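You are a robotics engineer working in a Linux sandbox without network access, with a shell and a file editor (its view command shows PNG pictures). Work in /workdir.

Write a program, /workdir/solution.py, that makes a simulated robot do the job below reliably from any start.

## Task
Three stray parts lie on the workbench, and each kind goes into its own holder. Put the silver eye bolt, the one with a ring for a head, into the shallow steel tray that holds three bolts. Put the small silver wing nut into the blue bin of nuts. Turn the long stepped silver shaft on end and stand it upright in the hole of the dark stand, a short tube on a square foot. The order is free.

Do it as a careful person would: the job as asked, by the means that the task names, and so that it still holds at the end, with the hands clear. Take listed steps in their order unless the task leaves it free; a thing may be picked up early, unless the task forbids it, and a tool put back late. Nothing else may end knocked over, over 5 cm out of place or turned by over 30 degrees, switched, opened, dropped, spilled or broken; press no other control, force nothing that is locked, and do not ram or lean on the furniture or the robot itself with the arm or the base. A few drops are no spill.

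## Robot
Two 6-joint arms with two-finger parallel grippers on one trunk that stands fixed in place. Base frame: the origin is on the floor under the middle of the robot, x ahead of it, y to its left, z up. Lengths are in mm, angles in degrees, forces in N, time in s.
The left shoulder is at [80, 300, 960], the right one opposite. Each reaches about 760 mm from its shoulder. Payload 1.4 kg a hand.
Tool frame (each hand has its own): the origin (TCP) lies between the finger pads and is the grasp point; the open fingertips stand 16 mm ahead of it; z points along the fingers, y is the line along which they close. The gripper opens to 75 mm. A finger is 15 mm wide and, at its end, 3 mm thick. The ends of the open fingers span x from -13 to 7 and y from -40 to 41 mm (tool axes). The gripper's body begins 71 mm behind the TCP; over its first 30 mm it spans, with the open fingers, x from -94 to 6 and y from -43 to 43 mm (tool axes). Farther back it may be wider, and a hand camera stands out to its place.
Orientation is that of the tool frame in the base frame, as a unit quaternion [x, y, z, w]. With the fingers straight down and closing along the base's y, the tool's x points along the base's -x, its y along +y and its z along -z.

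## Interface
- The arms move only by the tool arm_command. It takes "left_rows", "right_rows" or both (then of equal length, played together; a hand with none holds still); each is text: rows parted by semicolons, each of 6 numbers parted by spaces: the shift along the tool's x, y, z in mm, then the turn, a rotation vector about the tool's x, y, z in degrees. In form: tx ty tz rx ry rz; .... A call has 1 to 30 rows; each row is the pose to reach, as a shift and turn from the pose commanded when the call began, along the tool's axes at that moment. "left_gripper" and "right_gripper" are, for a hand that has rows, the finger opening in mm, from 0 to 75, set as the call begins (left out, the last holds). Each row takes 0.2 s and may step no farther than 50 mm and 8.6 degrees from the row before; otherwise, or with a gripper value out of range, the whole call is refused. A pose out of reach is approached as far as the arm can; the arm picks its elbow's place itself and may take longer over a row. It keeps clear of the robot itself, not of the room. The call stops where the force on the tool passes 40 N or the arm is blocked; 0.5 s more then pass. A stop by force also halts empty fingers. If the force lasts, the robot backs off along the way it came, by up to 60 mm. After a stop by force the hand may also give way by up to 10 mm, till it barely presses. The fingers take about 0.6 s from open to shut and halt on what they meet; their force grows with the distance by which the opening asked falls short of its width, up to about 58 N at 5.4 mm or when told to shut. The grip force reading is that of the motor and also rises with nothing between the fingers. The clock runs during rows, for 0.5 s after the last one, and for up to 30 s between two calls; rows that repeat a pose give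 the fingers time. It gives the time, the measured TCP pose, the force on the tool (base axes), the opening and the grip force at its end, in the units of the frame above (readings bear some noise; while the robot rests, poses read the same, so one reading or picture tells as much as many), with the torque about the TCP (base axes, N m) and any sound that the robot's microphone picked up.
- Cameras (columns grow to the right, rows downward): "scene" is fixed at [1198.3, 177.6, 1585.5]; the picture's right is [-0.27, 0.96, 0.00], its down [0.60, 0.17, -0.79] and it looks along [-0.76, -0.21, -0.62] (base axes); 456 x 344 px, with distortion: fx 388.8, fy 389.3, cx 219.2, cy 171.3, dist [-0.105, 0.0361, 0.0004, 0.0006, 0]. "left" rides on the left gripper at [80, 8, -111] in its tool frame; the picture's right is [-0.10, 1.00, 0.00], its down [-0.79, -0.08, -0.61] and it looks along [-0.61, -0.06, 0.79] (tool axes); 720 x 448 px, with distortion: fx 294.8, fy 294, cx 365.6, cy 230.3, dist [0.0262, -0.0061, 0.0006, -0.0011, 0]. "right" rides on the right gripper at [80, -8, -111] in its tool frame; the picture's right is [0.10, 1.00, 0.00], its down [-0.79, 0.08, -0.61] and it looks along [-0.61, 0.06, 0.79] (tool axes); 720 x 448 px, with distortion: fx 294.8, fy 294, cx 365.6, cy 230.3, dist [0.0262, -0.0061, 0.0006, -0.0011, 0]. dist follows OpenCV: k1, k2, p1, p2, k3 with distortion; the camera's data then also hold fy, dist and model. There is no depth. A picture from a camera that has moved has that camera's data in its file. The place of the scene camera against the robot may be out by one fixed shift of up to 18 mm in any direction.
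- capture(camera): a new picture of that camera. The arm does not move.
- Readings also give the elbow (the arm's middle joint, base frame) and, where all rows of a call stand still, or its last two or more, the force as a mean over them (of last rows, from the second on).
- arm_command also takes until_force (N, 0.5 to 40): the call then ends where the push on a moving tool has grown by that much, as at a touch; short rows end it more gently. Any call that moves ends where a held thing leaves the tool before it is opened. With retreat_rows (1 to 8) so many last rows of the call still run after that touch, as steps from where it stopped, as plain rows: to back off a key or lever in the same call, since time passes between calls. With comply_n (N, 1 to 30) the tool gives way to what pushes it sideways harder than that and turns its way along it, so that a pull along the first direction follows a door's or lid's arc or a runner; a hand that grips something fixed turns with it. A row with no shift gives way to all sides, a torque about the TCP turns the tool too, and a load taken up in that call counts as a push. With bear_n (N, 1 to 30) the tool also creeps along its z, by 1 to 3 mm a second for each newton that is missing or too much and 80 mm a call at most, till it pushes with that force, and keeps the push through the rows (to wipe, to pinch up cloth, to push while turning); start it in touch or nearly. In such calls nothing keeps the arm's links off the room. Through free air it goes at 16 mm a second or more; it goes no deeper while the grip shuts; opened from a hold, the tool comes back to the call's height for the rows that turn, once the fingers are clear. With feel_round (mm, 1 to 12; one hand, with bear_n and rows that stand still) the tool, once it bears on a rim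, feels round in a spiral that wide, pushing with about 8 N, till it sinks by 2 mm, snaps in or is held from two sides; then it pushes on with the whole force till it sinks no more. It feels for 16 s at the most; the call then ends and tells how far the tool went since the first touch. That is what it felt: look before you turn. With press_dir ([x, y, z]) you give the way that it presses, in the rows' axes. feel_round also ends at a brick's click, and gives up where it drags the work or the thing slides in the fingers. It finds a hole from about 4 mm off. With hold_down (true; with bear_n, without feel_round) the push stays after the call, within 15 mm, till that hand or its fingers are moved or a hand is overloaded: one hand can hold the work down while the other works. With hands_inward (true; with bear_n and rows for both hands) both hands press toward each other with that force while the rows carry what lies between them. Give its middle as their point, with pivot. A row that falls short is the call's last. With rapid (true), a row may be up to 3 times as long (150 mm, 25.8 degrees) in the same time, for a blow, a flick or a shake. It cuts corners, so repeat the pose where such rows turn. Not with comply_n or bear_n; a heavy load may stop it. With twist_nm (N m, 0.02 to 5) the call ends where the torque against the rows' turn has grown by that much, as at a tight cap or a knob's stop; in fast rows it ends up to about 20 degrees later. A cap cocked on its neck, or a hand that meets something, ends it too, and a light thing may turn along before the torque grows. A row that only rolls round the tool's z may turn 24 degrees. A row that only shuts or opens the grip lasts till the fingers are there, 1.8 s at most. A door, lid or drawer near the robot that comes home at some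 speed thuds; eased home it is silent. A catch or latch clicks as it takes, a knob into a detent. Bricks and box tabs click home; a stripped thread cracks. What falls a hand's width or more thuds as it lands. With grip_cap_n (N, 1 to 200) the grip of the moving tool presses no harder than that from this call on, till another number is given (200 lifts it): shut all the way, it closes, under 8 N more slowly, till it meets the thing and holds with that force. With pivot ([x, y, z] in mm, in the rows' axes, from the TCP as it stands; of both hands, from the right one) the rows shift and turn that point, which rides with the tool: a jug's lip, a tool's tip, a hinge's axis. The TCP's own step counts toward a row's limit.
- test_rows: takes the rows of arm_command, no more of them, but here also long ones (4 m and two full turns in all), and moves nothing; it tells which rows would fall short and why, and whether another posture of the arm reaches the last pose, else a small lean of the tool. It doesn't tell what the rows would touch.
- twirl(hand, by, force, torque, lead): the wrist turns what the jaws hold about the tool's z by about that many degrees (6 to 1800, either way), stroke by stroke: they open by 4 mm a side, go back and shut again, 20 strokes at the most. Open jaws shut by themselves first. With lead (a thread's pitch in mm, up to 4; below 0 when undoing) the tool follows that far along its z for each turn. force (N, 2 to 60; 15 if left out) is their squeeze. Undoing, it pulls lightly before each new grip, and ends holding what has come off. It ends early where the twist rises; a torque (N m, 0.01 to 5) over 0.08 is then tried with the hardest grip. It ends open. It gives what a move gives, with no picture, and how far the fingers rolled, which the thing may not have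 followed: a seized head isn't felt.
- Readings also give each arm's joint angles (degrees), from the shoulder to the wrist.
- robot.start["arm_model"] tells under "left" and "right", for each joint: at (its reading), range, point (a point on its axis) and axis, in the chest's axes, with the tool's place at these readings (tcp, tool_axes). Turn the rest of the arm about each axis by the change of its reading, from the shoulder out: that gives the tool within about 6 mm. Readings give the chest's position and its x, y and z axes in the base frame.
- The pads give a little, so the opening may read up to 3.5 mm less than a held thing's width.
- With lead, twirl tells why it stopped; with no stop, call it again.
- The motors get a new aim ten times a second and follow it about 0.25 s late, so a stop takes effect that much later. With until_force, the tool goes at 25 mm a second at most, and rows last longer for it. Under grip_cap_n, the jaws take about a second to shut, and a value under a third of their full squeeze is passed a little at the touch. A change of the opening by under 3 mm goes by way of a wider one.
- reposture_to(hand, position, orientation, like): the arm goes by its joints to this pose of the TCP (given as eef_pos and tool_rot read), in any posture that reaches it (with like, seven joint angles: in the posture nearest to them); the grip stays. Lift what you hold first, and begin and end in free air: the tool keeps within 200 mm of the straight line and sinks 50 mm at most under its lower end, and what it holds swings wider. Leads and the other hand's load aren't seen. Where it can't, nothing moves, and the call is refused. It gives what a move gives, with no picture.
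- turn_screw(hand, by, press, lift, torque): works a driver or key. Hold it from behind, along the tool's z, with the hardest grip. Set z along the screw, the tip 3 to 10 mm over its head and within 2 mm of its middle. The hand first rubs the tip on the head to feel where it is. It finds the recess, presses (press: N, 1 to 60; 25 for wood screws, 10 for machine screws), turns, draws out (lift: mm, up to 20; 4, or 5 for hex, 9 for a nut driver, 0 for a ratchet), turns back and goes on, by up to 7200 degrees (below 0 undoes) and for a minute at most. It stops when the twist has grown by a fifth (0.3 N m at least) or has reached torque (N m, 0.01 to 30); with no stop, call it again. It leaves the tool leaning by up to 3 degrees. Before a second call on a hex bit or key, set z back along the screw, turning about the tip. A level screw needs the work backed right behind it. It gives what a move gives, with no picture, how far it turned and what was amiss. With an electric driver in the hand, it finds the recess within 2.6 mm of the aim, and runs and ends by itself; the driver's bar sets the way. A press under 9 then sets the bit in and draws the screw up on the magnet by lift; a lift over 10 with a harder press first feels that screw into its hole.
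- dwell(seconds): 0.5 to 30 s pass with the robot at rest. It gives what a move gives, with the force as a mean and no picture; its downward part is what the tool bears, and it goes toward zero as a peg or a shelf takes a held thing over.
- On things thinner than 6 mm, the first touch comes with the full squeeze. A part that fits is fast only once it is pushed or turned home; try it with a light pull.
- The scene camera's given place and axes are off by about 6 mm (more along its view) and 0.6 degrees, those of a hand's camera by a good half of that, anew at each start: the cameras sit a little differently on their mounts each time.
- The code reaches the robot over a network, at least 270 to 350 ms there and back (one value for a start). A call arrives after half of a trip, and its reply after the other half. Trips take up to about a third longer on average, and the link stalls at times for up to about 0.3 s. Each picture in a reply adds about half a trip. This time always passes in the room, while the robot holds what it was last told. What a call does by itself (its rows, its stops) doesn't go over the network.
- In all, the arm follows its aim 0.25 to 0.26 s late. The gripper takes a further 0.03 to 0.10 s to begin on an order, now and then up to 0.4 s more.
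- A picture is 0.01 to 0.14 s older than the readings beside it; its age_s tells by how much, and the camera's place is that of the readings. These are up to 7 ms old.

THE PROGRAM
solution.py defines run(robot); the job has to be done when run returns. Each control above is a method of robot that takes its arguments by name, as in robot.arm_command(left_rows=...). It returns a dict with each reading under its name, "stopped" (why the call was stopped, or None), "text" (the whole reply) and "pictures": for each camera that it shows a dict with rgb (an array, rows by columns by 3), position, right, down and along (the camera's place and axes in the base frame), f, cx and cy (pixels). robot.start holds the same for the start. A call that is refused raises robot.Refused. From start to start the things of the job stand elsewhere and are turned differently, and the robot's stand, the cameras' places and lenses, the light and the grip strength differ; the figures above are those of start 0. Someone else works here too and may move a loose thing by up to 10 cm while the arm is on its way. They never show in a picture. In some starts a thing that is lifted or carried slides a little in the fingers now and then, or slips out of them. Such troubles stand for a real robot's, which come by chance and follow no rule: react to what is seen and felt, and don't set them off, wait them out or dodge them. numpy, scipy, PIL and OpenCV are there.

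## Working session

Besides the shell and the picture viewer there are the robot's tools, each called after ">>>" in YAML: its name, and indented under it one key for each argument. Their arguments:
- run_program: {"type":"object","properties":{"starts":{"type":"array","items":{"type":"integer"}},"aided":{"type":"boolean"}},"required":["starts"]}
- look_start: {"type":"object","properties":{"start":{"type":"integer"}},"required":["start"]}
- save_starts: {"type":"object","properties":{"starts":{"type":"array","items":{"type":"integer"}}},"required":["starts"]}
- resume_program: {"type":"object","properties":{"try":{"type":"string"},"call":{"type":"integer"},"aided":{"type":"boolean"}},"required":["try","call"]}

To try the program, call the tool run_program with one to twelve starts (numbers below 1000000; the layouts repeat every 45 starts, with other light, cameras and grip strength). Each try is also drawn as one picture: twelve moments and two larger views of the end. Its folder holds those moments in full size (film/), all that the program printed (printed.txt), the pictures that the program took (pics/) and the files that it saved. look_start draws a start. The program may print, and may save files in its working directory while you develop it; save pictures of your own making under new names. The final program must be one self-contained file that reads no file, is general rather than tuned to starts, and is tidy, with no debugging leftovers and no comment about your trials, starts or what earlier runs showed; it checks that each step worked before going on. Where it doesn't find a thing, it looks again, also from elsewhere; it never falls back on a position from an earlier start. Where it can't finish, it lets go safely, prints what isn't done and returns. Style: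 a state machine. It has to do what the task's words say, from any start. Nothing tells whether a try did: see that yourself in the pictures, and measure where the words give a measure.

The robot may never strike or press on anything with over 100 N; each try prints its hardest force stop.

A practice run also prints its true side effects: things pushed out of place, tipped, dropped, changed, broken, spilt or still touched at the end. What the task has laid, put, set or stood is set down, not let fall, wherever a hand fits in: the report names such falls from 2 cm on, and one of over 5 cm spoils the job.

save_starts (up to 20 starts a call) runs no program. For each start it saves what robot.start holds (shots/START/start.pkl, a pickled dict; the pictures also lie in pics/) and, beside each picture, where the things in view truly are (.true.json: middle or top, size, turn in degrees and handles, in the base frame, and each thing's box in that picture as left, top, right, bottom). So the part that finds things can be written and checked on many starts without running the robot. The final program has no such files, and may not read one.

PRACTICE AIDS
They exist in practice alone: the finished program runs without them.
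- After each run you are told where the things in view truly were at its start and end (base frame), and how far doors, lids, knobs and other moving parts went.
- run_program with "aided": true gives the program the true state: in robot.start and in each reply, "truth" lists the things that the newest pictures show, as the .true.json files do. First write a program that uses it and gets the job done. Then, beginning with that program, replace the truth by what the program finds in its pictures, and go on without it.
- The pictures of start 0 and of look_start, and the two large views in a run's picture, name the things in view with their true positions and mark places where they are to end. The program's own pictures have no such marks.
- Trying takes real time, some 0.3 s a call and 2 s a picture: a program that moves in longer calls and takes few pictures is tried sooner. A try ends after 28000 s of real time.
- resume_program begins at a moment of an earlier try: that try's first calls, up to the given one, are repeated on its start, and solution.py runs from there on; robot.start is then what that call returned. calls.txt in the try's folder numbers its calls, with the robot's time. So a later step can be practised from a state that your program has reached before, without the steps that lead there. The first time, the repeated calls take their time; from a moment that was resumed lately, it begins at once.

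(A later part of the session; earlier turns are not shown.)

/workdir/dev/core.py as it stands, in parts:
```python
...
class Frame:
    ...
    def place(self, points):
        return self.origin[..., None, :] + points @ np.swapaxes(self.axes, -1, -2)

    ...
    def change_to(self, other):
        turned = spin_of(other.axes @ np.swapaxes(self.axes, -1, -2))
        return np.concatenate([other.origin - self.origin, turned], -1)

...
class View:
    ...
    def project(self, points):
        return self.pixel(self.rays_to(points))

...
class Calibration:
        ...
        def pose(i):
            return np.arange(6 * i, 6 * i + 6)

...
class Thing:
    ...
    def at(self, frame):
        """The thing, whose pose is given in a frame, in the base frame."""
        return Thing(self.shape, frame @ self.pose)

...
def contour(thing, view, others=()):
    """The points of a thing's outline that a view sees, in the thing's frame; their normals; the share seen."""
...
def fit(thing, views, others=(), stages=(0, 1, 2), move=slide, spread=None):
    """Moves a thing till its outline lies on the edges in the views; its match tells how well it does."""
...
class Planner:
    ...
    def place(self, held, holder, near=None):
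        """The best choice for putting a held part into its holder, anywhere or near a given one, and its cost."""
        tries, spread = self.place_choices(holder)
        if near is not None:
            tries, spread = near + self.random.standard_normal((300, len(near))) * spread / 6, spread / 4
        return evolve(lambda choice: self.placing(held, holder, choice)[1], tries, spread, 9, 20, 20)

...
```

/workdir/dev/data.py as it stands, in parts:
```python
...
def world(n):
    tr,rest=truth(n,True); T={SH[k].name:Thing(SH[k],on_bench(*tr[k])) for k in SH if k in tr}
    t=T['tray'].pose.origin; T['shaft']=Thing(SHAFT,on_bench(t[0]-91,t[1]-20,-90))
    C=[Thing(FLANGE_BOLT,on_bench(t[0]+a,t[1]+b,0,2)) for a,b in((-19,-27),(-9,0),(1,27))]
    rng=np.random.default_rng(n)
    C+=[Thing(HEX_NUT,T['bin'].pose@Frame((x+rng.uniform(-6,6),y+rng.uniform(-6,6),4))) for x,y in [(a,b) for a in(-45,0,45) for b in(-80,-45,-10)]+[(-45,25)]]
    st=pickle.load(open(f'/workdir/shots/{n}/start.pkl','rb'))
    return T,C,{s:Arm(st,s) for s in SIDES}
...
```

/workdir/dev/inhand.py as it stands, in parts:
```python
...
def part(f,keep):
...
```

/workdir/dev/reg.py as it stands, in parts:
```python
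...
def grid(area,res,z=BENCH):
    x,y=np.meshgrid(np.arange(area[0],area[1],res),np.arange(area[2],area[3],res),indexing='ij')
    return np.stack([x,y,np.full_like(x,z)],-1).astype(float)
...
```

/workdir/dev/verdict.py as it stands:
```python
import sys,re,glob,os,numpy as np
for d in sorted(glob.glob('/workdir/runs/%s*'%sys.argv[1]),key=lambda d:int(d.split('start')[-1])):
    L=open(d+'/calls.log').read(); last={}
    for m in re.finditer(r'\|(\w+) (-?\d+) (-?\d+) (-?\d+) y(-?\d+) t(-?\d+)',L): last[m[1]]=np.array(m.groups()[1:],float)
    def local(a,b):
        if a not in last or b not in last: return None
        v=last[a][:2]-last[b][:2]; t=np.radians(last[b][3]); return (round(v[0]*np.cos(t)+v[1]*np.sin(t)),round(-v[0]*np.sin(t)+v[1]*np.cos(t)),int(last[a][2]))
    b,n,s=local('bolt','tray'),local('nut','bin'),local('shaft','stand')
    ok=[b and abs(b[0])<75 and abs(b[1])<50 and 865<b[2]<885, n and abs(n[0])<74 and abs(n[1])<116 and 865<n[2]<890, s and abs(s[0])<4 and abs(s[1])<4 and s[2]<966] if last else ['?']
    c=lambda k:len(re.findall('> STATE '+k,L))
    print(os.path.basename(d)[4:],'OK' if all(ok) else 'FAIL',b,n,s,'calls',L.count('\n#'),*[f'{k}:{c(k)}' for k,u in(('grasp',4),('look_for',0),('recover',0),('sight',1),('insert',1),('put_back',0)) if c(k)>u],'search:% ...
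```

>>> run_program:
  starts: [113,126,127,128,129,130,131,132,133,134,135,136]
  aided: true

```text
start 113: the program ran to its end; ended at 700 s after 308 calls; force stops 0; side effects: none; picture: runs/036_start113/film.png
truly, at the start (base frame, mm): eye bolt middle [586.0, 0.0, 864.0], turned -149.0 degrees; bolt tray middle [670.0, 200.0, 874.0], turned 0.0 degrees; wing nut middle [641.0, 104.0, 870.0], turned 29.0 degrees; parts bin middle [669.0, -151.0, 922.0], turned -84.0 degrees; layshaft middle [579.0, 180.0, 876.0], turned -94.0 degrees; shaft stand middle [744.0, 27.0, 884.0], turned -151.0 degrees; nut middle [614.0, -193.0, 868.0], turned -38.0 degrees; nut middle [599.0, -163.0, 868.0], turned -61.0 degrees; nut middle [640.0, -192.0, 868.0], turned 31.0 degrees; nut middle [606.0, -118.0, 868.0], turned -84.0 degrees; flange bolt middle [661.0, 200.0, 872.0], turned 0.0 degrees; flange bolt middle [671.0, 227.0, 872.0], turned 0.0 degrees; flange bolt middle [651.0, 173.0, 872.0], turned 0.0 degrees; nut middle [646.0, -159.0, 868.0], turned 8.0 degrees; nut middle [630.0, -114.0, 868.0], turned -15.0 degrees; nut middle [683.0, -188.0, 868.0], turned 100.0 degrees
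truly, at the end (base frame, mm): eye bolt middle [710.0, 198.0, 868.0], turned -118.0 degrees; bolt tray middle [671.0, 200.0, 874.0], turned 0.0 degrees; wing nut middle [621.0, -136.0, 870.0], turned 9.0 degrees; parts bin middle [669.0, -151.0, 922.0], turned -84.0 degrees; layshaft middle [743.0, 28.0, 963.0], turned -23.0 degrees; shaft stand middle [741.0, 29.0, 884.0], turned -151.0 degrees; nut middle [614.0, -193.0, 868.0], turned -38.0 degrees; nut middle [599.0, -163.0, 868.0], turned -61.0 degrees; nut middle [640.0, -192.0, 868.0], turned 31.0 degrees; flange bolt middle [661.0, 205.0, 871.0], turned -4.0 degrees; flange bolt middle [671.0, 222.0, 871.0], turned 4.0 degrees; flange bolt middle [652.0, 178.0, 871.0], turned -4.0 degrees; nut middle [606.0, -118.0, 868.0], turned -84.0 degrees; nut middle [646.0, -159.0, 868.0], turned 8.0 degrees; nut middle [630.0, -114.0, 868.0], turned -15.0 degrees; nut middle [683.0, -188.0, 868.0], turned 100.0 degrees
truly, parts that move: ball bearing inner race turns from 0 (shut) to 360 (open) degrees: -0 at the start, -0 to -0 on the way, -0 at the end
The step lift broke off: stopped in row 9 (left hand): the held thing left the tool; the commanded pose is now the measured one
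All three parts are in their holders.

start 126: the program ran to its end; ended at 462 s after 195 calls; force stops 0; side effects: none; picture: runs/036_start126/film.png
truly, at the start (base frame, mm): eye bolt middle [586.0, 70.0, 864.0], turned -85.0 degrees; bolt tray middle [620.0, 250.0, 874.0], turned 0.0 degrees; wing nut middle [509.0, 108.0, 870.0], turned -25.0 degrees; parts bin middle [592.0, -159.0, 922.0], turned -133.0 degrees; layshaft middle [529.0, 230.0, 876.0], turned -94.0 degrees; shaft stand middle [710.0, 91.0, 884.0], turned -146.0 degrees; nut middle [542.0, -164.0, 868.0], turned -18.0 degrees; nut middle [524.0, -145.0, 868.0], turned -87.0 degrees; nut middle [573.0, -194.0, 868.0], turned 51.0 degrees; flange bolt middle [601.0, 223.0, 872.0], turned 0.0 degrees; flange bolt middle [611.0, 250.0, 872.0], turned 0.0 degrees; flange bolt middle [621.0, 277.0, 872.0], turned 0.0 degrees; nut middle [571.0, -146.0, 868.0], turned -41.0 degrees; nut middle [537.0, -114.0, 868.0], turned -110.0 degrees; nut middle [591.0, -165.0, 868.0], turned 28.0 degrees; nut middle [576.0, -90.0, 868.0], turned -133.0 degrees
truly, at the end (base frame, mm): eye bolt middle [663.0, 251.0, 868.0], turned 63.0 degrees; bolt tray middle [621.0, 250.0, 874.0], turned 0.0 degrees; wing nut middle [605.0, -136.0, 874.0], turned -39.0 degrees; parts bin middle [592.0, -159.0, 922.0], turned -133.0 degrees; layshaft middle [709.0, 90.0, 963.0], turned -18.0 degrees; shaft stand middle [710.0, 91.0, 884.0], turned -146.0 degrees; nut middle [542.0, -164.0, 868.0], turned -18.0 degrees; nut middle [524.0, -145.0, 868.0], turned -87.0 degrees; nut middle [573.0, -194.0, 868.0], turned 51.0 degrees; flange bolt middle [611.0, 255.0, 871.0], turned -4.0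 degrees; flange bolt middle [601.0, 228.0, 871.0], turned -4.0 degrees; flange bolt middle [621.0, 277.0, 872.0], turned 0.0 degrees; nut middle [571.0, -146.0, 868.0], turned -41.0 degrees; nut middle [537.0, -114.0, 868.0], turned -110.0 degrees; nut middle [591.0, -165.0, 868.0], turned 28.0 degrees; nut middle [576.0, -90.0, 868.0], turned -133.0 degrees
truly, parts that move: ball bearing inner race turns from 0 (shut) to 360 (open) degrees: -0 at the start, -0 to -0 on the way, -0 at the end
The step recover broke off: stopped (left hand): the held thing left the tool; the commanded pose is now the measured one
All three parts are in their holders.

start 127: the program ran to its end; ended at 459 s after 213 calls; force stops 0; side effects: none; picture: runs/036_start127/film.png
truly, at the start (base frame, mm): eye bolt middle [524.0, -71.0, 864.0], turned -156.0 degrees; bolt tray middle [620.0, 200.0, 874.0], turned 0.0 degrees; wing nut middle [574.0, 66.0, 870.0], turned 68.0 degrees; parts bin middle [673.0, -148.0, 922.0], turned -1.0 degrees; layshaft middle [529.0, 180.0, 876.0], turned -94.0 degrees; shaft stand middle [742.0, 36.0, 884.0], turned 159.0 degrees; flange bolt middle [621.0, 227.0, 872.0], turned 0.0 degrees; flange bolt middle [611.0, 200.0, 872.0], turned 0.0 degrees; flange bolt middle [601.0, 173.0, 872.0], turned 0.0 degrees; nut middle [632.0, -206.0, 868.0], turned -1.0 degrees; nut middle [677.0, -219.0, 868.0], turned 22.0 degrees; synchro ring middle [785.0, 280.0, 864.0], turned -90.0 degrees; right workbench drawer middle [737.0, -149.0, 735.0], slid to 0.0 (shut 0.0, open 565.0); idler gear middle [790.0, 180.0, 874.0], turned -90.0 degrees; round pump cover middle [798.0, 390.0, 867.0], turned -90.0 degrees; thrust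 washer middle [778.0, 503.0, 862.0], turned -90.0 degrees
truly, at the end (base frame, mm): eye bolt middle [659.0, 197.0, 868.0], turned -119.0 degrees; bolt tray middle [620.0, 200.0, 874.0], turned 0.0 degrees; parts bin middle [673.0, -148.0, 922.0], turned -1.0 degrees; layshaft middle [741.0, 36.0, 963.0], turned -21.0 degrees; shaft stand middle [742.0, 36.0, 884.0], turned 159.0 degrees; flange bolt middle [621.0, 227.0, 872.0], turned 0.0 degrees; flange bolt middle [611.0, 200.0, 872.0], turned 0.0 degrees; flange bolt middle [601.0, 173.0, 872.0], turned 0.0 degrees; nut middle [632.0, -206.0, 868.0], turned -1.0 degrees; nut middle [677.0, -219.0, 868.0], turned 22.0 degrees
truly, parts that move: right workbench drawer slides from 0 (shut) to 565 (open) mm: 0 at the start, 0 to 0 on the way, 0 at the end; dowel pin slides from 0 (shut) to 10 (open) mm: 0 at the start, 0 to 0 on the way, 0 at the end; ball bearing inner race turns from 0 (shut) to 360 (open) degrees: -0 at the start, -0 to -0 on the way, -0 at the end
All three parts are in their holders.

start 128: the program ran to its end; ended at 386 s after 166 calls; force stops 0; side effects: none; picture: runs/036_start128/film.png
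truly, at the start (base frame, mm): eye bolt middle [520.0, 60.0, 864.0], turned 0.0 degrees; bolt tray middle [620.0, 200.0, 874.0], turned 0.0 degrees; wing nut middle [541.0, -12.0, 870.0], turned -99.0 degrees; parts bin middle [651.0, -190.0, 922.0], turned 71.0 degrees; layshaft middle [529.0, 180.0, 876.0], turned -94.0 degrees; shaft stand middle [630.0, 83.0, 884.0], turned -84.0 degrees; nut middle [598.0, -218.0, 868.0], turned -81.0 degrees; flange bolt middle [621.0, 227.0, 872.0], turned 0.0 degrees; flange bolt middle [611.0, 200.0, 872.0], turned 0.0 degrees; flange bolt middle [601.0, 173.0, 872.0], turned 0.0 degrees; nut middle [627.0, -227.0, 868.0], turned -150.0 degrees; nut middle [649.0, -184.0, 868.0], turned -127.0 degrees; nut middle [671.0, -240.0, 868.0], turned 140.0 degrees; nut middle [654.0, -150.0, 868.0], turned -105.0 degrees; nut middle [675.0, -193.0, 868.0], turned 163.0 degrees; nut middle [694.0, -247.0, 868.0], turned 71.0 degrees
truly, at the end (base frame, mm): eye bolt middle [664.0, 201.0, 868.0], turned 63.0 degrees; bolt tray middle [621.0, 200.0, 874.0], turned 0.0 degrees; wing nut middle [609.0, -222.0, 870.0], turned -115.0 degrees; parts bin middle [651.0, -190.0, 922.0], turned 72.0 degrees; layshaft middle [630.0, 83.0, 963.0], turned -20.0 degrees; shaft stand middle [630.0, 83.0, 884.0], turned -84.0 degrees; nut middle [592.0, -216.0, 868.0], turned -84.0 degrees; flange bolt middle [622.0, 227.0, 872.0], turned 0.0 degrees; flange bolt middle [611.0, 195.0, 871.0], turned 4.0 degrees; flange bolt middle [602.0, 173.0, 872.0], turned 0.0 degrees; nut middle [628.0, -227.0, 868.0], turned -151.0 degrees; nut middle [671.0, -240.0, 868.0], turned 141.0 degrees; nut middle [649.0, -184.0, 868.0], turned -127.0 degrees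; nut middle [694.0, -247.0, 868.0], turned 72.0 degrees; nut middle [675.0, -193.0, 868.0], turned 164.0 degrees; nut middle [654.0, -150.0, 868.0], turned -104.0 degrees
All three parts are in their holders.

start 129: the program ran to its end; ended at 531 s after 233 calls; force stops 0; side effects: none; picture: runs/036_start129/film.png
truly, at the start (base frame, mm): eye bolt middle [594.0, 72.0, 864.0], turned -100.0 degrees; bolt tray middle [620.0, 200.0, 874.0], turned 0.0 degrees; wing nut middle [499.0, 15.0, 870.0], turned 58.0 degrees; parts bin middle [661.0, -198.0, 922.0], turned -1.0 degrees; layshaft middle [529.0, 180.0, 876.0], turned -94.0 degrees; shaft stand middle [738.0, 54.0, 884.0], turned 176.0 degrees; nut middle [620.0, -256.0, 868.0], turned -1.0 degrees; flange bolt middle [621.0, 227.0, 872.0], turned 0.0 degrees; nut middle [619.0, -232.0, 868.0], turned 68.0 degrees; flange bolt middle [611.0, 200.0, 872.0], turned 0.0 degrees; flange bolt middle [601.0, 173.0, 872.0], turned 0.0 degrees; nut middle [666.0, -222.0, 868.0], turned 91.0 degrees; nut middle [696.0, -258.0, 868.0], turned 45.0 degrees; nut middle [698.0, -232.0, 868.0], turned 114.0 degrees; synchro ring middle [785.0, 280.0, 864.0], turned -90.0 degrees; right workbench drawer middle [737.0, -149.0, 735.0], slid to 0.0 (shut 0.0, open 565.0)
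truly, at the end (base frame, mm): eye bolt middle [663.0, 198.0, 868.0], turned 63.0 degrees; bolt tray middle [620.0, 200.0, 874.0], turned 0.0 degrees; parts bin middle [661.0, -198.0, 922.0], turned -1.0 degrees; layshaft middle [738.0, 55.0, 963.0], turned -20.0 degrees; shaft stand middle [736.0, 54.0, 884.0], turned 176.0 degrees; flange bolt middle [621.0, 227.0, 872.0], turned 0.0 degrees; nut middle [620.0, -256.0, 868.0], turned -1.0 degrees; flange bolt middle [611.0, 200.0, 872.0], turned 0.0 degrees; flange bolt middle [601.0, 173.0, 872.0], turned 0.0 degrees; nut middle [619.0, -232.0, 868.0], turned 68.0 degrees; nut middle [666.0, -222.0, 868.0], turned 91.0 degrees; nut middle [696.0, -258.0, 868.0], turned 45.0 degrees; nut middle [698.0, -232.0, 868.0], turned 114.0 degrees
truly, parts that move: right workbench drawer slides from 0 (shut) to 565 (open) mm: 0 at the start, 0 to 0 on the way, 0 at the end; ball bearing inner race turns from 0 (shut) to 360 (open) degrees: -0 at the start, -0 to -0 on the way, -0 at the end
The step recover broke off: stopped (left hand): the held thing left the tool; the commanded pose is now the measured one
All three parts are in their holders.

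start 130: the program ran to its end; ended at 733 s after 320 calls; force stops 0; side effects: none; picture: runs/036_start130/film.png
truly, at the start (base frame, mm): eye bolt middle [520.0, 10.0, 864.0], turned 0.0 degrees; bolt tray middle [620.0, 150.0, 874.0], turned 0.0 degrees; wing nut middle [597.0, 4.0, 870.0], turned -139.0 degrees; parts bin middle [644.0, -230.0, 922.0], turned 56.0 degrees; layshaft middle [529.0, 130.0, 876.0], turned -94.0 degrees; shaft stand middle [778.0, -4.0, 884.0], turned 146.0 degrees; nut middle [585.0, -243.0, 868.0], turned -97.0 degrees; nut middle [611.0, -259.0, 868.0], turned -166.0 degrees; flange bolt middle [621.0, 177.0, 872.0], turned 0.0 degrees; nut middle [649.0, -284.0, 868.0], turned 125.0 degrees; flange bolt middle [611.0, 150.0, 872.0], turned 0.0 degrees; nut middle [644.0, -224.0, 868.0], turned -143.0 degrees; flange bolt middle [601.0, 123.0, 872.0], turned 0.0 degrees; nut middle [670.0, -296.0, 868.0], turned 56.0 degrees; nut middle [667.0, -239.0, 868.0], turned 148.0 degrees; nut middle [705.0, -266.0, 868.0], turned 79.0 degrees
truly, at the end (base frame, mm): eye bolt middle [665.0, 147.0, 868.0], turned 59.0 degrees; bolt tray middle [621.0, 150.0, 874.0], turned 0.0 degrees; parts bin middle [644.0, -230.0, 922.0], turned 56.0 degrees; layshaft middle [778.0, -3.0, 963.0], turned -24.0 degrees; shaft stand middle [777.0, -3.0, 884.0], turned 146.0 degrees; nut middle [585.0, -243.0, 868.0], turned -97.0 degrees; nut middle [611.0, -259.0, 868.0], turned -166.0 degrees; nut middle [649.0, -284.0, 868.0], turned 125.0 degrees; nut middle [644.0, -224.0, 868.0], turned -143.0 degrees; flange bolt middle [621.0, 172.0, 871.0], turned 4.0 degrees; nut middle [670.0, -296.0, 868.0], turned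 56.0 degrees; flange bolt middle [611.0, 145.0, 871.0], turned 5.0 degrees; nut middle [667.0, -239.0, 868.0], turned 148.0 degrees; flange bolt middle [601.0, 118.0, 871.0], turned 5.0 degrees; nut middle [705.0, -266.0, 868.0], turned 79.0 degrees
truly, parts that move: ball bearing inner race turns from 0 (shut) to 360 (open) degrees: -0 at the start, -0 to -0 on the way, -0 at the end
All three parts are in their holders.

start 131: the program ran to its end; ended at 483 s after 217 calls; force stops 0; side effects: none; picture: runs/036_start131/film.png
truly, at the start (base frame, mm): eye bolt middle [520.0, 110.0, 864.0], turned 0.0 degrees; bolt tray middle [620.0, 250.0, 874.0], turned 0.0 degrees; wing nut middle [520.0, -61.0, 870.0], turned -96.0 degrees; parts bin middle [653.0, -197.0, 922.0], turned -169.0 degrees; layshaft middle [529.0, 230.0, 876.0], turned -94.0 degrees; shaft stand middle [760.0, 126.0, 884.0], turned 64.0 degrees; flange bolt middle [601.0, 223.0, 872.0], turned 0.0 degrees; flange bolt middle [611.0, 250.0, 872.0], turned 0.0 degrees; flange bolt middle [621.0, 277.0, 872.0], turned 0.0 degrees; nut middle [617.0, -214.0, 868.0], turned 15.0 degrees; nut middle [610.0, -171.0, 868.0], turned -54.0 degrees; nut middle [606.0, -146.0, 868.0], turned -123.0 degrees; nut middle [649.0, -202.0, 868.0], turned -8.0 degrees; nut middle [643.0, -175.0, 868.0], turned -77.0 degrees; nut middle [635.0, -128.0, 868.0], turned -146.0 degrees; synchro ring middle [785.0, 330.0, 864.0], turned -90.0 degrees
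truly, at the end (base frame, mm): eye bolt middle [665.0, 252.0, 868.0], turned 65.0 degrees; bolt tray middle [621.0, 250.0, 874.0], turned 0.0 degrees; parts bin middle [653.0, -197.0, 922.0], turned -169.0 degrees; layshaft middle [763.0, 126.0, 963.0], turned -14.0 degrees; shaft stand middle [762.0, 126.0, 884.0], turned 64.0 degrees; flange bolt middle [611.0, 256.0, 871.0], turned -5.0 degrees; flange bolt middle [601.0, 228.0, 871.0], turned -4.0 degrees; flange bolt middle [621.0, 277.0, 872.0], turned 0.0 degrees; nut middle [617.0, -214.0, 868.0], turned 15.0 degrees; nut middle [610.0, -171.0, 868.0], turned -54.0 degrees; nut middle [606.0, -146.0, 868.0], turned -123.0 degrees; nut middle [649.0, -202.0, 868.0], turned -8.0 degrees; nut middle [643.0, -174.0, 868.0], turned -77.0 degrees; nut middle [635.0, -128.0, 868.0], turned -146.0 degrees
truly, parts that move: right workbench drawer slides from 0 (shut) to 565 (open) mm: 0 at the start, 0 to 0 on the way, 0 at the end; ball bearing inner race turns from 0 (shut) to 360 (open) degrees: -0 at the start, -0 to -0 on the way, -0 at the end
All three parts are in their holders.

start 132: the program ran to its end; ended at 519 s after 217 calls; force stops 0; side effects: none; picture: runs/036_start132/film.png
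truly, at the start (base frame, mm): eye bolt middle [537.0, 63.0, 864.0], turned -51.0 degrees; bolt tray middle [620.0, 250.0, 874.0], turned 0.0 degrees; wing nut middle [615.0, 125.0, 870.0], turned -102.0 degrees; parts bin middle [649.0, -142.0, 922.0], turned 3.0 degrees; layshaft middle [529.0, 230.0, 876.0], turned -94.0 degrees; shaft stand middle [704.0, 119.0, 884.0], turned -5.0 degrees; flange bolt middle [601.0, 223.0, 872.0], turned 0.0 degrees; flange bolt middle [611.0, 250.0, 872.0], turned 0.0 degrees; flange bolt middle [621.0, 277.0, 872.0], turned 0.0 degrees; nut middle [657.0, -213.0, 868.0], turned 26.0 degrees; nut middle [655.0, -166.0, 868.0], turned 95.0 degrees; nut middle [654.0, -138.0, 868.0], turned 164.0 degrees; nut middle [688.0, -199.0, 868.0], turned 49.0 degrees; nut middle [688.0, -174.0, 868.0], turned 118.0 degrees; nut middle [687.0, -130.0, 868.0], turned -173.0 degrees; synchro ring middle [785.0, 330.0, 864.0], turned -90.0 degrees
truly, at the end (base frame, mm): eye bolt middle [663.0, 251.0, 868.0], turned 63.0 degrees; bolt tray middle [621.0, 250.0, 874.0], turned 0.0 degrees; wing nut middle [671.0, -89.0, 874.0], turned -119.0 degrees; parts bin middle [649.0, -142.0, 922.0], turned 3.0 degrees; layshaft middle [705.0, 119.0, 963.0], turned -13.0 degrees; shaft stand middle [704.0, 119.0, 884.0], turned -5.0 degrees; flange bolt middle [611.0, 250.0, 872.0], turned 0.0 degrees; flange bolt middle [601.0, 223.0, 872.0], turned 0.0 degrees; flange bolt middle [622.0, 277.0, 872.0], turned 0.0 degrees; nut middle [657.0, -213.0, 868.0], turned 26.0 degrees; nut middle [655.0, -166.0, 868.0], turned 95.0 degrees; nut middle [654.0, -138.0, 868.0], turned 164.0 degrees; nut middle [688.0, -199.0, 868.0], turned 49.0 degrees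; nut middle [688.0, -174.0, 868.0], turned 118.0 degrees; nut middle [687.0, -130.0, 868.0], turned -173.0 degrees
truly, parts that move: right workbench drawer slides from 0 (shut) to 565 (open) mm: 0 at the start, 0 to 0 on the way, 0 at the end; dowel pin slides from 0 (shut) to 10 (open) mm: 0 at the start, 0 to 0 on the way, 0 at the end; ball bearing inner race turns from 0 (shut) to 360 (open) degrees: -0 at the start, -0 to -0 on the way, -0 at the end
All three parts are in their holders.

start 133: the program ran to its end; ended at 628 s after 276 calls; force stops 0; side effects: none; picture: runs/036_start133/film.png
truly, at the start (base frame, mm): eye bolt middle [570.0, 60.0, 864.0], turned 0.0 degrees; bolt tray middle [670.0, 200.0, 874.0], turned 0.0 degrees; wing nut middle [679.0, 57.0, 870.0], turned 169.0 degrees; parts bin middle [623.0, -101.0, 922.0], turned 88.0 degrees; layshaft middle [579.0, 180.0, 876.0], turned -94.0 degrees; shaft stand middle [776.0, 66.0, 884.0], turned 105.0 degrees; flange bolt middle [661.0, 200.0, 872.0], turned 0.0 degrees; flange bolt middle [671.0, 227.0, 872.0], turned 0.0 degrees; flange bolt middle [651.0, 173.0, 872.0], turned 0.0 degrees; nut middle [619.0, -96.0, 868.0], turned -110.0 degrees; nut middle [647.0, -97.0, 868.0], turned -180.0 degrees; nut middle [614.0, -62.0, 868.0], turned -88.0 degrees; nut middle [658.0, -65.0, 868.0], turned -157.0 degrees; nut middle [694.0, -98.0, 868.0], turned 111.0 degrees; nut middle [683.0, -66.0, 868.0], turned 134.0 degrees; synchro ring middle [835.0, 280.0, 864.0], turned -90.0 degrees
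truly, at the end (base frame, mm): eye bolt middle [716.0, 197.0, 868.0], turned 64.0 degrees; bolt tray middle [671.0, 200.0, 874.0], turned 0.0 degrees; wing nut middle [710.0, -131.0, 874.0], turned 170.0 degrees; parts bin middle [625.0, -107.0, 922.0], turned 90.0 degrees; layshaft middle [777.0, 65.0, 963.0], turned -13.0 degrees; shaft stand middle [776.0, 66.0, 884.0], turned 105.0 degrees; flange bolt middle [672.0, 227.0, 872.0], turned 0.0 degrees; flange bolt middle [662.0, 200.0, 872.0], turned 0.0 degrees; flange bolt middle [652.0, 178.0, 871.0], turned -4.0 degrees; nut middle [621.0, -102.0, 868.0], turned -109.0 degrees; nut middle [615.0, -68.0, 868.0], turned -86.0 degrees; nut middle [648.0, -102.0, 868.0], turned -178.0 degrees; nut middle [658.0, -69.0, 868.0], turned -155.0 degrees; nut middle [695.0, -102.0, 868.0], turned 113.0 degrees
truly, parts that move: right workbench drawer slides from 0 (shut) to 565 (open) mm: 0 at the start, 0 to 0 on the way, 0 at the end; ball bearing inner race turns from 0 (shut) to 360 (open) degrees: -0 at the start, -0 to -0 on the way, -0 at the end
All three parts are in their holders.

start 134: the program ran to its end; ended at 501 s after 201 calls; force stops 0; side effects: none; picture: runs/036_start134/film.png
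truly, at the start (base frame, mm): eye bolt middle [629.0, 51.0, 864.0], turned -102.0 degrees; bolt tray middle [620.0, 200.0, 874.0], turned 0.0 degrees; wing nut middle [507.0, 46.0, 870.0], turned 113.0 degrees; parts bin middle [580.0, -211.0, 922.0], turned 135.0 degrees; layshaft middle [529.0, 180.0, 876.0], turned -94.0 degrees; shaft stand middle [724.0, 79.0, 884.0], turned 167.0 degrees; flange bolt middle [621.0, 227.0, 872.0], turned 0.0 degrees; flange bolt middle [611.0, 200.0, 872.0], turned 0.0 degrees; flange bolt middle [601.0, 173.0, 872.0], turned 0.0 degrees; nut middle [546.0, -190.0, 868.0], turned -41.0 degrees; nut middle [574.0, -210.0, 868.0], turned -64.0 degrees; nut middle [577.0, -161.0, 868.0], turned -110.0 degrees; nut middle [593.0, -191.0, 868.0], turned -133.0 degrees; nut middle [596.0, -144.0, 868.0], turned -179.0 degrees; nut middle [627.0, -158.0, 868.0], turned 158.0 degrees; synchro ring middle [785.0, 280.0, 864.0], turned -90.0 degrees
truly, at the end (base frame, mm): eye bolt middle [661.0, 197.0, 868.0], turned -122.0 degrees; bolt tray middle [620.0, 202.0, 874.0], turned -1.0 degrees; wing nut middle [538.0, -268.0, 869.0], turned 6.0 degrees; parts bin middle [581.0, -212.0, 922.0], turned 135.0 degrees; layshaft middle [724.0, 78.0, 963.0], turned -17.0 degrees; shaft stand middle [724.0, 79.0, 884.0], turned 167.0 degrees; nut middle [547.0, -192.0, 868.0], turned -41.0 degrees; nut middle [575.0, -211.0, 868.0], turned -64.0 degrees; nut middle [595.0, -192.0, 868.0], turned -133.0 degrees; flange bolt middle [621.0, 229.0, 872.0], turned -1.0 degrees; flange bolt middle [611.0, 207.0, 871.0], turned -5.0 degrees; nut middle [578.0, -162.0, 868.0], turned -110.0 degrees; flange bolt middle [600.0, 180.0, 871.0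], turned -5.0 degrees; nut middle [635.0, -217.0, 868.0], turned -156.0 degrees; nut middle [597.0, -145.0, 868.0], turned -179.0 degrees; nut middle [651.0, -198.0, 868.0], turned 135.0 degrees
truly, parts that move: ball bearing inner race turns from 0 (shut) to 360 (open) degrees: -0 at the start, -0 to -0 on the way, -0 at the end
All three parts are in their holders.

start 135: the program ran to its end; ended at 659 s after 269 calls; force stops 0; side effects: none; picture: runs/036_start135/film.png
truly, at the start (base frame, mm): eye bolt middle [588.0, 118.0, 864.0], turned -73.0 degrees; bolt tray middle [620.0, 250.0, 874.0], turned 0.0 degrees; wing nut middle [577.0, -14.0, 870.0], turned 73.0 degrees; parts bin middle [623.0, -147.0, 922.0], turned -101.0 degrees; layshaft middle [529.0, 230.0, 876.0], turned -94.0 degrees; shaft stand middle [726.0, 101.0, 884.0], turned -78.0 degrees; nut middle [558.0, -172.0, 868.0], turned -55.0 degrees; flange bolt middle [601.0, 223.0, 872.0], turned 0.0 degrees; flange bolt middle [611.0, 250.0, 872.0], turned 0.0 degrees; nut middle [583.0, -177.0, 868.0], turned 14.0 degrees; flange bolt middle [621.0, 277.0, 872.0], turned 0.0 degrees; nut middle [552.0, -138.0, 868.0], turned -78.0 degrees; nut middle [599.0, -147.0, 868.0], turned -9.0 degrees; nut middle [625.0, -187.0, 868.0], turned 83.0 degrees; nut middle [626.0, -153.0, 868.0], turned 60.0 degrees; synchro ring middle [785.0, 330.0, 864.0], turned -90.0 degrees
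truly, at the end (base frame, mm): eye bolt middle [665.0, 251.0, 868.0], turned 62.0 degrees; bolt tray middle [620.0, 250.0, 874.0], turned 0.0 degrees; parts bin middle [624.0, -148.0, 922.0], turned -100.0 degrees; layshaft middle [726.0, 101.0, 963.0], turned -17.0 degrees; shaft stand middle [725.0, 101.0, 884.0], turned -78.0 degrees; flange bolt middle [611.0, 245.0, 871.0], turned 4.0 degrees; flange bolt middle [621.0, 272.0, 871.0], turned 4.0 degrees; flange bolt middle [601.0, 218.0, 871.0], turned 4.0 degrees; nut middle [559.0, -172.0, 868.0], turned -54.0 degrees; nut middle [584.0, -178.0, 868.0], turned 15.0 degrees; nut middle [553.0, -139.0, 868.0], turned -77.0 degrees; nut middle [626.0, -187.0, 868.0], turned 84.0 degrees; nut middle [599.0, -148.0, 868.0], turned -8.0 degrees; nut middle [573.0, -97.0, 868.0], turned -100.0 degrees; nut middle [626.0, -153.0, 868.0], turned 61.0 degrees; nut middle [597.0, -100.0, 868.0], turned -31.0 degrees
truly, parts that move: right workbench drawer slides from 0 (shut) to 565 (open) mm: 0 at the start, 0 to 0 on the way, 0 at the end; dowel pin slides from 0 (shut) to 10 (open) mm: 0 at the start, 0 to 0 on the way, 0 at the end; ball bearing inner race turns from 0 (shut) to 360 (open) degrees: -0 at the start, -0 to -0 on the way, -0 at the end
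All three parts are in their holders.

start 136: the program ran to its end; ended at 825 s after 385 calls; force stops 0; side effects: none; picture: runs/036_start136/film.png
truly, at the start (base frame, mm): eye bolt middle [589.0, 9.0, 864.0], turned -93.0 degrees; bolt tray middle [620.0, 200.0, 874.0], turned 0.0 degrees; wing nut middle [593.0, -115.0, 870.0], turned 8.0 degrees; parts bin middle [605.0, -234.0, 922.0], turned -92.0 degrees; layshaft middle [529.0, 180.0, 876.0], turned -94.0 degrees; shaft stand middle [742.0, 44.0, 884.0], turned 59.0 degrees; flange bolt middle [621.0, 227.0, 872.0], turned 0.0 degrees; flange bolt middle [611.0, 200.0, 872.0], turned 0.0 degrees; flange bolt middle [601.0, 173.0, 872.0], turned 0.0 degrees; nut middle [534.0, -236.0, 868.0], turned -69.0 degrees; nut middle [544.0, -268.0, 868.0], turned -46.0 degrees; nut middle [548.0, -192.0, 868.0], turned -92.0 degrees; nut middle [570.0, -270.0, 868.0], turned 23.0 degrees; nut middle [581.0, -238.0, 868.0], turned 0.0 degrees; nut middle [572.0, -191.0, 868.0], turned -23.0 degrees; nut middle [613.0, -273.0, 868.0], turned 92.0 degrees
truly, at the end (base frame, mm): eye bolt middle [675.0, 199.0, 868.0], turned 71.0 degrees; bolt tray middle [622.0, 200.0, 874.0], turned 0.0 degrees; wing nut middle [655.0, -235.0, 874.0], turned 33.0 degrees; parts bin middle [605.0, -235.0, 922.0], turned -92.0 degrees; layshaft middle [742.0, 44.0, 963.0], turned -21.0 degrees; shaft stand middle [741.0, 44.0, 884.0], turned 59.0 degrees; nut middle [570.0, -271.0, 868.0], turned 23.0 degrees; nut middle [548.0, -193.0, 868.0], turned -92.0 degrees; nut middle [581.0, -239.0, 868.0], turned 0.0 degrees; nut middle [573.0, -192.0, 868.0], turned -23.0 degrees; nut middle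 [613.0, -274.0, 868.0], turned 92.0 degrees; nut middle [609.0, -240.0, 868.0], turned 69.0 degrees; flange bolt middle [612.0, 205.0, 871.0], turned -4.0 degrees; flange bolt middle [622.0, 222.0, 871.0], turned 3.0 degrees; flange bolt middle [602.0, 178.0, 871.0], turned -4.0 degrees; nut middle [618.0, -193.0, 868.0], turned 46.0 degrees
truly, parts that move: right workbench drawer slides from 0 (shut) to 565 (open) mm: 0 at the start, 0 to 0 on the way, 0 at the end; ball bearing inner race turns from 0 (shut) to 360 (open) degrees: -0 at the start, -0 to -0 on the way, -0 at the end
All three parts are in their holders.
```

```bash
cd /workdir; cp -r src dev/src_036; python dev/verdict.py 036; for s in 136 130 113; do echo == $s; dev/st 036_start$s | sed -n '/STATE plan eye/,$p' | grep -vE "^> (found|held|stand |lies in|drop|direct|width|standing|borne|in hand)" | cut -c1-110; done
```

```text
start113 OK (39, -2, 868) (-20, -46, 870) (-1, 2, 963) calls 308 grasp:7 look_for:1 recover:1 put_back:1 search:1 drops ['9', '9']  TRACE
start126 OK (42, 1, 868) (-26, -6, 874) (1, 0, 963) calls 195 grasp:5 look_for:1 recover:2 search:1 drops ['5', '9']  TRACE
start127 OK (39, -3, 868) (45, 45, 874) (1, 0, 963) calls 213 grasp:5 put_back:1 search:0 drops ['8', '8']  
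start128 OK (43, 1, 868) (-43, 30, 870) (0, 0, 963) calls 166 search:0 drops ['7', '8']  
start129 OK (43, -2, 868) (45, 51, 874) (-2, -1, 963) calls 233 grasp:5 look_for:1 recover:2 search:1 drops ['5', '1']  TRACE
start130 OK (44, -3, 868) (35, -92, 874) (-1, -1, 963) calls 320 grasp:7 insert:2 search:0 drops ['3', '2']  
start131 OK (44, 2, 868) (-58, -94, 874) (0, -1, 963) calls 217 search:0 drops ['11', '12']  
start132 OK (42, 1, 868) (25, 52, 874) (1, 0, 963) calls 217 grasp:5 search:1 drops ['8', '2']  
start133 OK (45, -3, 868) (-24, -85, 874) (-1, -1, 963) calls 276 grasp:6 search:0 drops ['8', '6']  
start134 OK (41, -4, 868) (-9, 70, 869) (0, 1, 963) calls 201 grasp:5 look_for:1 search:1 drops ['10', '6']  
start135 OK (45, 1, 868) (-4, 70, 870) (0, 1, 963) calls 269 grasp:7 look_for:2 recover:1 search:2 drops ['4', '3']  
start136 OK (53, -1, 868) (-2, 50, 874) (1, -1, 963) calls 385 sight:2 insert:4 search:0 drops ['3', '6']  
== 136
> STATE plan eye bolt
> STATE carry eye bolt
> STATE check_box eye bolt
> STATE plan wing nut
> STATE carry wing nut
> STATE check_box wing nut
> STATE plan shaft
> shift left 0.00 left [64.6 -0.3 22.5 1. 0. -10.7 -81.4 -0.8] 2.15
> STATE drag shaft
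> STATE let_lie shaft
> lies <520.9 97.5 876 y-90 m0.26 v3>
> STATE plan shaft
> STATE raise_shaft shaft
> STATE sight shaft
> hanging 0.26 [-2.5 1.2 -8.5 0.4 0.8 0. ]
> over [-0.6 0.6 1.2 -0. 0.1 -0.1] 0.30 [0.7 -0.7 0.6 -0.1 0.3 0. ]
> foot [1.1 -1.4 47.5]
> over [1.5 0.3 5.1 -0.4 -1.1 0.1] 0.27 [-0.5 0.5 -0.3 -0.5 0.2 0. ]
> foot [-4.5 0.1 42.7]
> over [-0.2 -0.2 -3.4 0.3 1. 0.1] 0.28 [-0.5 -0.5 -0.9 0.1 0.3 0. ]
> foot [1.1 -0.9 50.6]
> over [0.7 0.3 -0.4 0.1 0.5 -0.1] 0.30 [0.9 0.6 2. -0.1 -0.2 -0. ]
> foot [1.5 0. 50.3]
> STATE insert shaft
> enter [1.6 0.9 38.7]
> tremble [3.6 -0. 38.4]
> enter [3.4 -0.1 37.8]
> tremble [3.6 0.6 37.7]
> over [-0.1 -0.4 2.9 -0. -0.2 0. ] 0.27 [-1.2 -1.4 1.3 0. -0.1 0. ]
> foot [-1.4 -1. 46.3]
> over [0.2 -0.2 -3.2 0.1 0.3 0.1] 0.29 [0.2 -0.8 -0.6 0. -0. 0. ]
> foot [0.6 -0.9 50.6]
> STATE insert shaft
> enter [-1. 0.1 40.6]
> tremble [2.5 0.8 39.9]
> enter [2.9 0.7 38.9]
> tremble [1.5 1.4 38.9]
> STATE sight shaft
> hanging 0.27 [1.5 1.8 0.4 -0.3 -0.6 -0. ]
> over [-0.4 -0.5 -0.6 -0.1 0.2 -0.1] 0.28 [-1. 0.8 -2. 0.5 -0.1 0. ]
> foot [-0.1 2.2 46.6]
> over [-0.4 0.3 -6.3 0.3 0.7 -0.1] 0.29 [-0.2 -0.4 0.7 -0. -0. -0. ]
> foot [1.5 -1.2 55. ]
> over [-0.3 0.5 0.5 0.3 0.5 0.3] 0.24 [0.2 -1.2 -1.9 -0.2 0.3 -0. ]
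> foot [0.9 -2.7 45.7]
> over [0.4 -1.3 9.8 -0.3 -1.4 0. ] 0.21 [-0.3 -0.6 1.2 0.1 -0.2 -0. ]
> foot [-3. 1.5 39.4]
> STATE insert shaft
> enter [-2.9 1.5 38.5]
> tremble [-3. 2.3 37.8]
> enter [-3.3 2.3 37.5]
> tremble [-3. 2.9 37.6]
> over [0.2 0.1 -1.2 -0.1 0.3 -0.1] 0.24 [0.1 0.7 -5.7 0.4 -0.2 0. ]
> foot [1. 1.5 43.5]
> over [-0. -0.1 -1.8 0.1 0.2 0.1] 0.24 [0.2 -1.1 3.6 0.3 -0.1 0. ]
> foot [0.9 -0.7 53.4]
> STATE insert shaft
> enter [-0.8 -0.6 39. ]
> tremble [-2.9 0.7 20.7]
> down [1. -1.1 10.8]
> down [0.6 -1.2 1.3]
> STATE stand shaft
> STATE check_stand shaft
> STATE finish None
== 130
> STATE plan eye bolt
> shift left 1.19 right [0. -1.3 19.5 0. 0. 30.4 -32.6 3.8] 4.09
> STATE set_aside eye bolt
> STATE let_lie eye bolt
> lies <544.5 -25.2 864 y6 m0.41 v3>
> STATE plan eye bolt
> STATE carry eye bolt
> STATE check_box eye bolt
> STATE plan wing nut
> STATE carry wing nut
> STATE check_box wing nut
> STATE plan shaft
> shift right 3.01 right [79.7 179.1 28.5 -16.1 0. -18.9 -153.8 -4.9] 261.13
> shift left 3.58 left [62.2 0.4 19. 2.8 0. -22.6 -8. -0.3] 5.58
> STATE drag shaft
> STATE let_lie shaft
> lies <512.9 117.8 876 y-90 m0.31 v3>
> STATE plan shaft
> shift right 3.09 left [0.3 -0.6 22.5 7.8 7.2 -3.1 -166.8 4.5] 211.66
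> shift left 3.58 right [77.9 179.1 33.9 -2.1 0. 5.4 -65.9 -2. ] 3.05
> STATE drag shaft
> STATE let_lie shaft
> lies <518.6 57.4 876 y-91 m0.34 v3>
> STATE plan shaft
> shift right 3.27 right [61.5 181.1 14.6 -11.7 0. -11. -145.3 1.4] 10.04
> shift left 3.58 left [-0.7 0.7 18. 1. 1. -0.3 -5.5 -0.4] 1.15
> STATE drag shaft
> STATE let_lie shaft
> lies <517.1 53.5 876 y-92 m0.30 v3>
> STATE plan shaft
> shallow [-0.1 0.3 1.7 0.1 -0. -0.1]
> STATE raise_shaft shaft
> STATE sight shaft
> hanging 0.29 [-0.7 -0.5 -4.7 0.3 0.8 0. ]
> over [0.7 0.4 -1.3 -0.2 0. 0.2] 0.30 [0.1 0.9 2.3 -0.3 -0.4 -0. ]
> foot [0.1 0.2 51.5]
> STATE insert shaft
> enter [-1. 0.3 47.1]
> tremble [-2.5 2.2 43.3]
> enter [-3. 2.1 41.9]
> tremble [-2.1 -0.6 42.4]
> over [0.5 -0.4 -0.5 0.3 0.4 -0.1] 0.31 [-0.3 -2.1 -2.4 0.3 0.1 0. ]
> foot [-0.1 -1.8 46.3]
> over [-0.2 0.6 1.1 -0. 0.5 -0.2] 0.32 [-0.8 -0.7 -0.9 -0. 0.2 -0. ]
> foot [0.1 -1.3 46.1]
> over [-0.1 -0.3 -2.1 0.1 0.4 0.1] 0.30 [0.2 -0.1 0.7 -0.1 -0. -0. ]
> foot [1. -0.1 50.9]
> STATE insert shaft
> enter [-2.3 -0.7 31.6]
> down [1.6 -0.4 24.7]
> down [1.1 -0.4 16.6]
> STATE stand shaft
> STATE check_stand shaft
> STATE finish None
== 113
> STATE plan eye bolt
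#34 l n 9 pos [554.3, -17.4, 931.7] w 0.0 42.8 stopped in row 9 (left hand): the held thing left the tool; the
> TROUBLE Traceback (most recent call last):
 raise Stopped(self.reply["stopped"])
<run_path>.Stopped: stopped in row 9 (left hand): the held thing left the tool; the commanded pose is now the 
> STATE recover eye bolt
> STATE look_for eye bolt
> search eye bolt <588.3 -3.4 864 y-166 m0.40 v3>
> STATE plan eye bolt
> STATE carry eye bolt
> STATE put_back eye bolt
> STATE set_aside eye bolt
> STATE let_lie eye bolt
> lies <591.7 -4.0 864 y-167 m0.39 v3>
> STATE plan eye bolt
> STATE carry eye bolt
> STATE check_box eye bolt
> STATE plan wing nut
> shift right 0.24 left [0. 163.5 37.9 0. 0. -38.7 -60.1 -14.2] 3.32
> STATE set_aside wing nut
> STATE let_lie wing nut
> lies <601.0 45.4 867 y-169 m0.24 v3>
> STATE plan wing nut
> STATE carry wing nut
> STATE check_box wing nut
> STATE plan shaft
> shift left 0.00 left [59.4 0.7 30.9 7. 0. -13.5 -78.6 2.8] 2.90
> STATE drag shaft
> STATE let_lie shaft
> lies <567.7 100.5 876 y-86 m0.30 v3>
> STATE plan shaft
> STATE raise_shaft shaft
> STATE sight shaft
> hanging 0.31 [-2.2 -1.7 -14.1 0.8 1. -0. ]
> over [-0.2 -0.5 3.5 0.1 -0.4 -0. ] 0.27 [0.4 -1.8 2.7 0.1 -0.5 -0. ]
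> foot [0.7 -1.4 47.1]
> over [-0.6 0.7 -0.1 0.1 0.1 -0. ] 0.27 [0.8 0.1 -0.5 0. -0. -0. ]
> foot [1.6 -0.7 47.6]
> over [0.6 -0.3 1.9 -0.1 -0.7 -0.1] 0.27 [-0.4 -0.1 2.4 0. -0.3 -0. ]
> foot [-1.8 0.6 48.5]
> over [0.3 0.2 0.2 0.2 0.2 -0.1] 0.28 [-0.1 0.9 -1.8 -0.3 -0.2 0. ]
> foot [0.5 0. 45.9]
> STATE insert shaft
> enter [-2.4 0.5 38. ]
> tremble [-0.1 1. 39.6]
> enter [-0.3 0.7 39. ]
> tremble [-3.5 1.9 22.3]
> down [0.1 0.3 9.6]
> down [0.3 -0.4 7.5]
> down [0.2 -0.5 0.6]
> STATE stand shaft
> STATE check_stand shaft
> STATE finish None
```

```bash
cd /workdir && grep -H "in hand" runs/03[56]*/calls.log | sed -E 's/runs.//; s/.calls.log:> in hand//' | tr '\n' ';'; echo; for s in 126 129; do echo == $s; dev/lg 036_start$s | grep -B14 -A14 -m1 "STATE recover" | cut -c1-150; done; dev/py - <<'E'
from inhand import *
ims=[]
for r in ('036_start113','036_start127'):
    for f in sorted(glob.glob(f'/workdir/runs/{r}/ck/*_put_back.pkl')):
        j=part(f,3); v=[v for v in j.world.views[-3:] if v.arm][-1]; t=j.hand.held.at(j.hand.tool)
        s=fit(t,[v],(),(1,2),shaken,(4,3,3,5,5)); s0=fit(t,[v],(),(0,1,2),shaken,(4,3,3,5,5)); print(r,s.match,s0.match,t.pose.change_to(s0.pose))
        for x in (t,s,s0):
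            im=cv2.resize(v.rgb[...,::-1].copy(),None,fx=2,fy=2)
            for a,b in v.project(x.pose.place(contour(x,v)[0])): cv2.circle(im,(int(2*a),int(2*b)),2,(0,0,255),-1)
            ims.append(im[300:760,500:960])
grid(ims,3)
E
```

```text
035_start113 0.27;035_start114 0.43;035_start115 0.48;035_start116 0.42;035_start117 0.43;035_start118 0.47;035_start119 0.35;035_start120 0.32;035_start121 0.42;035_start123 0.31;035_start124 0.30;035_start125 0.44;036_start113 0.22;036_start126 0.24;036_start127 0.19;036_start127 0.27;036_start128 0.43;036_start129 0.33;036_start130 0.41;036_start131 0.40;036_start132 0.29;036_start133 0.40;036_start134 0.29;036_start135 0.33;036_start136 0.39;
== 126
#25 capture left
> confirm eye bolt <585.0 78.6 864 y-85 m0.44 v5> <585.9 77.2 864 y-86 m0.39 v1> 1.77
> STATE grasp eye bolt
#26 l n 2 {'g': 40.0} cpu 5.9 pos [580.0, 81.3, 949.1] w 39.9 0.2
#27 l n 5 pos [581.3, 73.2, 919.3] w 39.9 0.1
#28 l n 3 pos [581.5, 67.0, 897.0] w 39.9 0.1
#29 l n 2 pos [582.7, 66.9, 896.9] w 39.9 0.0
> near [-0.6 0.6 0.3 0.2 0.1 0. ]
#30 l n 5 pos [585.7, 64.2, 883.7] w 39.9 0.0
> touch 2 1.43 [-2. -0.3 -3.5 0.5 0.7 0.2]
#31 l n 5 {'g': 0.0} pos [584.2, 63.6, 882.1] w 6.3 50.5 |bolt 585 68 864 y-67 t2
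> width 6.30
> STATE lift eye bolt
#32 l n 9 pos [576.6, 75.2, 929.3] w 0.1 38.8 |bolt 583 65 864 y-65 t0
> STATE recover eye bolt
#33 p pos [576.2, 74.8, 928.3] w 0.1 38.7 stopped (left hand): the held thing left the tool; the commanded pose is now the measured one
> TROUBLE Traceback (most recent call last):
 File "solution.py", line 1718, in run
 state = state()
 File "solution.py", line 2272, in recover
 hand.resume()
 ~~~~~~~~~~~^^
 File "solution.py", line 1547, in resume
 self.send_pose(self.arm.tool(self.within_limits(self.aim(self.goal))))
 ~~~~~~~~~~~~~~^^^^^^^^^^^^^^^^^^^^^^^^^^^^^^^^^^^^^^^^^^^^^^^^^^^^^^^^
 File "solution.py", line 1466, in send_pose
 self.send(self.robot.reposture_to, pose, hand=self.side, position=pose.origin.tolist(),
 ~~~~~~~~~^^^^^^^^^^^^^^^^^^^^^^^^^^^^^^^^^^^^^^^^^^^^^^^^^^^^^^^^^^^^^^^^^^^^^^^^^^^^^^
 orientation=Rotation.from_matrix(pose.axes).as_quat().tolist(),
== 129
#25 capture left
> confirm eye bolt <595.3 80.2 864 y-100 m0.47 v5> <595.8 79.0 864 y-100 m0.40 v1> 1.51
> STATE grasp eye bolt
#26 l n 2 {'g': 40.0} cpu 10.7 pos [586.0, 77.8, 940.2] w 40.1 0.0
#27 l n 5 pos [587.9, 67.0, 917.0] w 40.1 0.0
#28 l n 3 pos [587.4, 61.1, 893.8] w 40.1 0.1
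#29 l n 2 pos [587.3, 60.9, 894.1] w 40.1 0.1
> near [0.6 -0.1 1. 0.1 0.1 0.1]
#30 l n 5 pos [588.8, 56.6, 879.6] w 40.1 0.0
> touch 2 -0.51 [0.4 -0.3 -1.5 0.2 0.3 -0.1]
#31 l n 5 {'g': 0.0} pos [589.5, 55.3, 880.6] w 6.4 57.2 |bolt 586 69 865 y-72 t3
> width 6.40
> STATE lift eye bolt
#32 l n 9 pos [581.6, 73.0, 921.5] w 0.0 44.0 |bolt 585 70 864 y-69 t0
> STATE recover eye bolt
#33 p pos [581.4, 72.5, 921.1] w 0.0 44.0 stopped (left hand): the held thing left the tool; the commanded pose is now the measured one
> TROUBLE Traceback (most recent call last):
 File "solution.py", line 1718, in run
 state = state()
 File "solution.py", line 2272, in recover
 hand.resume()
 ~~~~~~~~~~~^^
 File "solution.py", line 1547, in resume
 self.send_pose(self.arm.tool(self.within_limits(self.aim(self.goal))))
 ~~~~~~~~~~~~~~^^^^^^^^^^^^^^^^^^^^^^^^^^^^^^^^^^^^^^^^^^^^^^^^^^^^^^^^
 File "solution.py", line 1466, in send_pose
 self.send(self.robot.reposture_to, pose, hand=self.side, position=pose.origin.tolist(),
 ~~~~~~~~~^^^^^^^^^^^^^^^^^^^^^^^^^^^^^^^^^^^^^^^^^^^^^^^^^^^^^^^^^^^^^^^^^^^^^^^^^^^^^^
 orientation=Rotation.from_matrix(pose.axes).as_quat().tolist(),
036_start113 0.21743786334991455 0.2287374585866928 [ 0.9 -2.7 -3.5 -5.6  2.  -3.8]
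036_start127 0.19201847910881042 0.19482246041297913 [ 0.9 -5.3  0.3 -2.3  0.6 -4.6]
```

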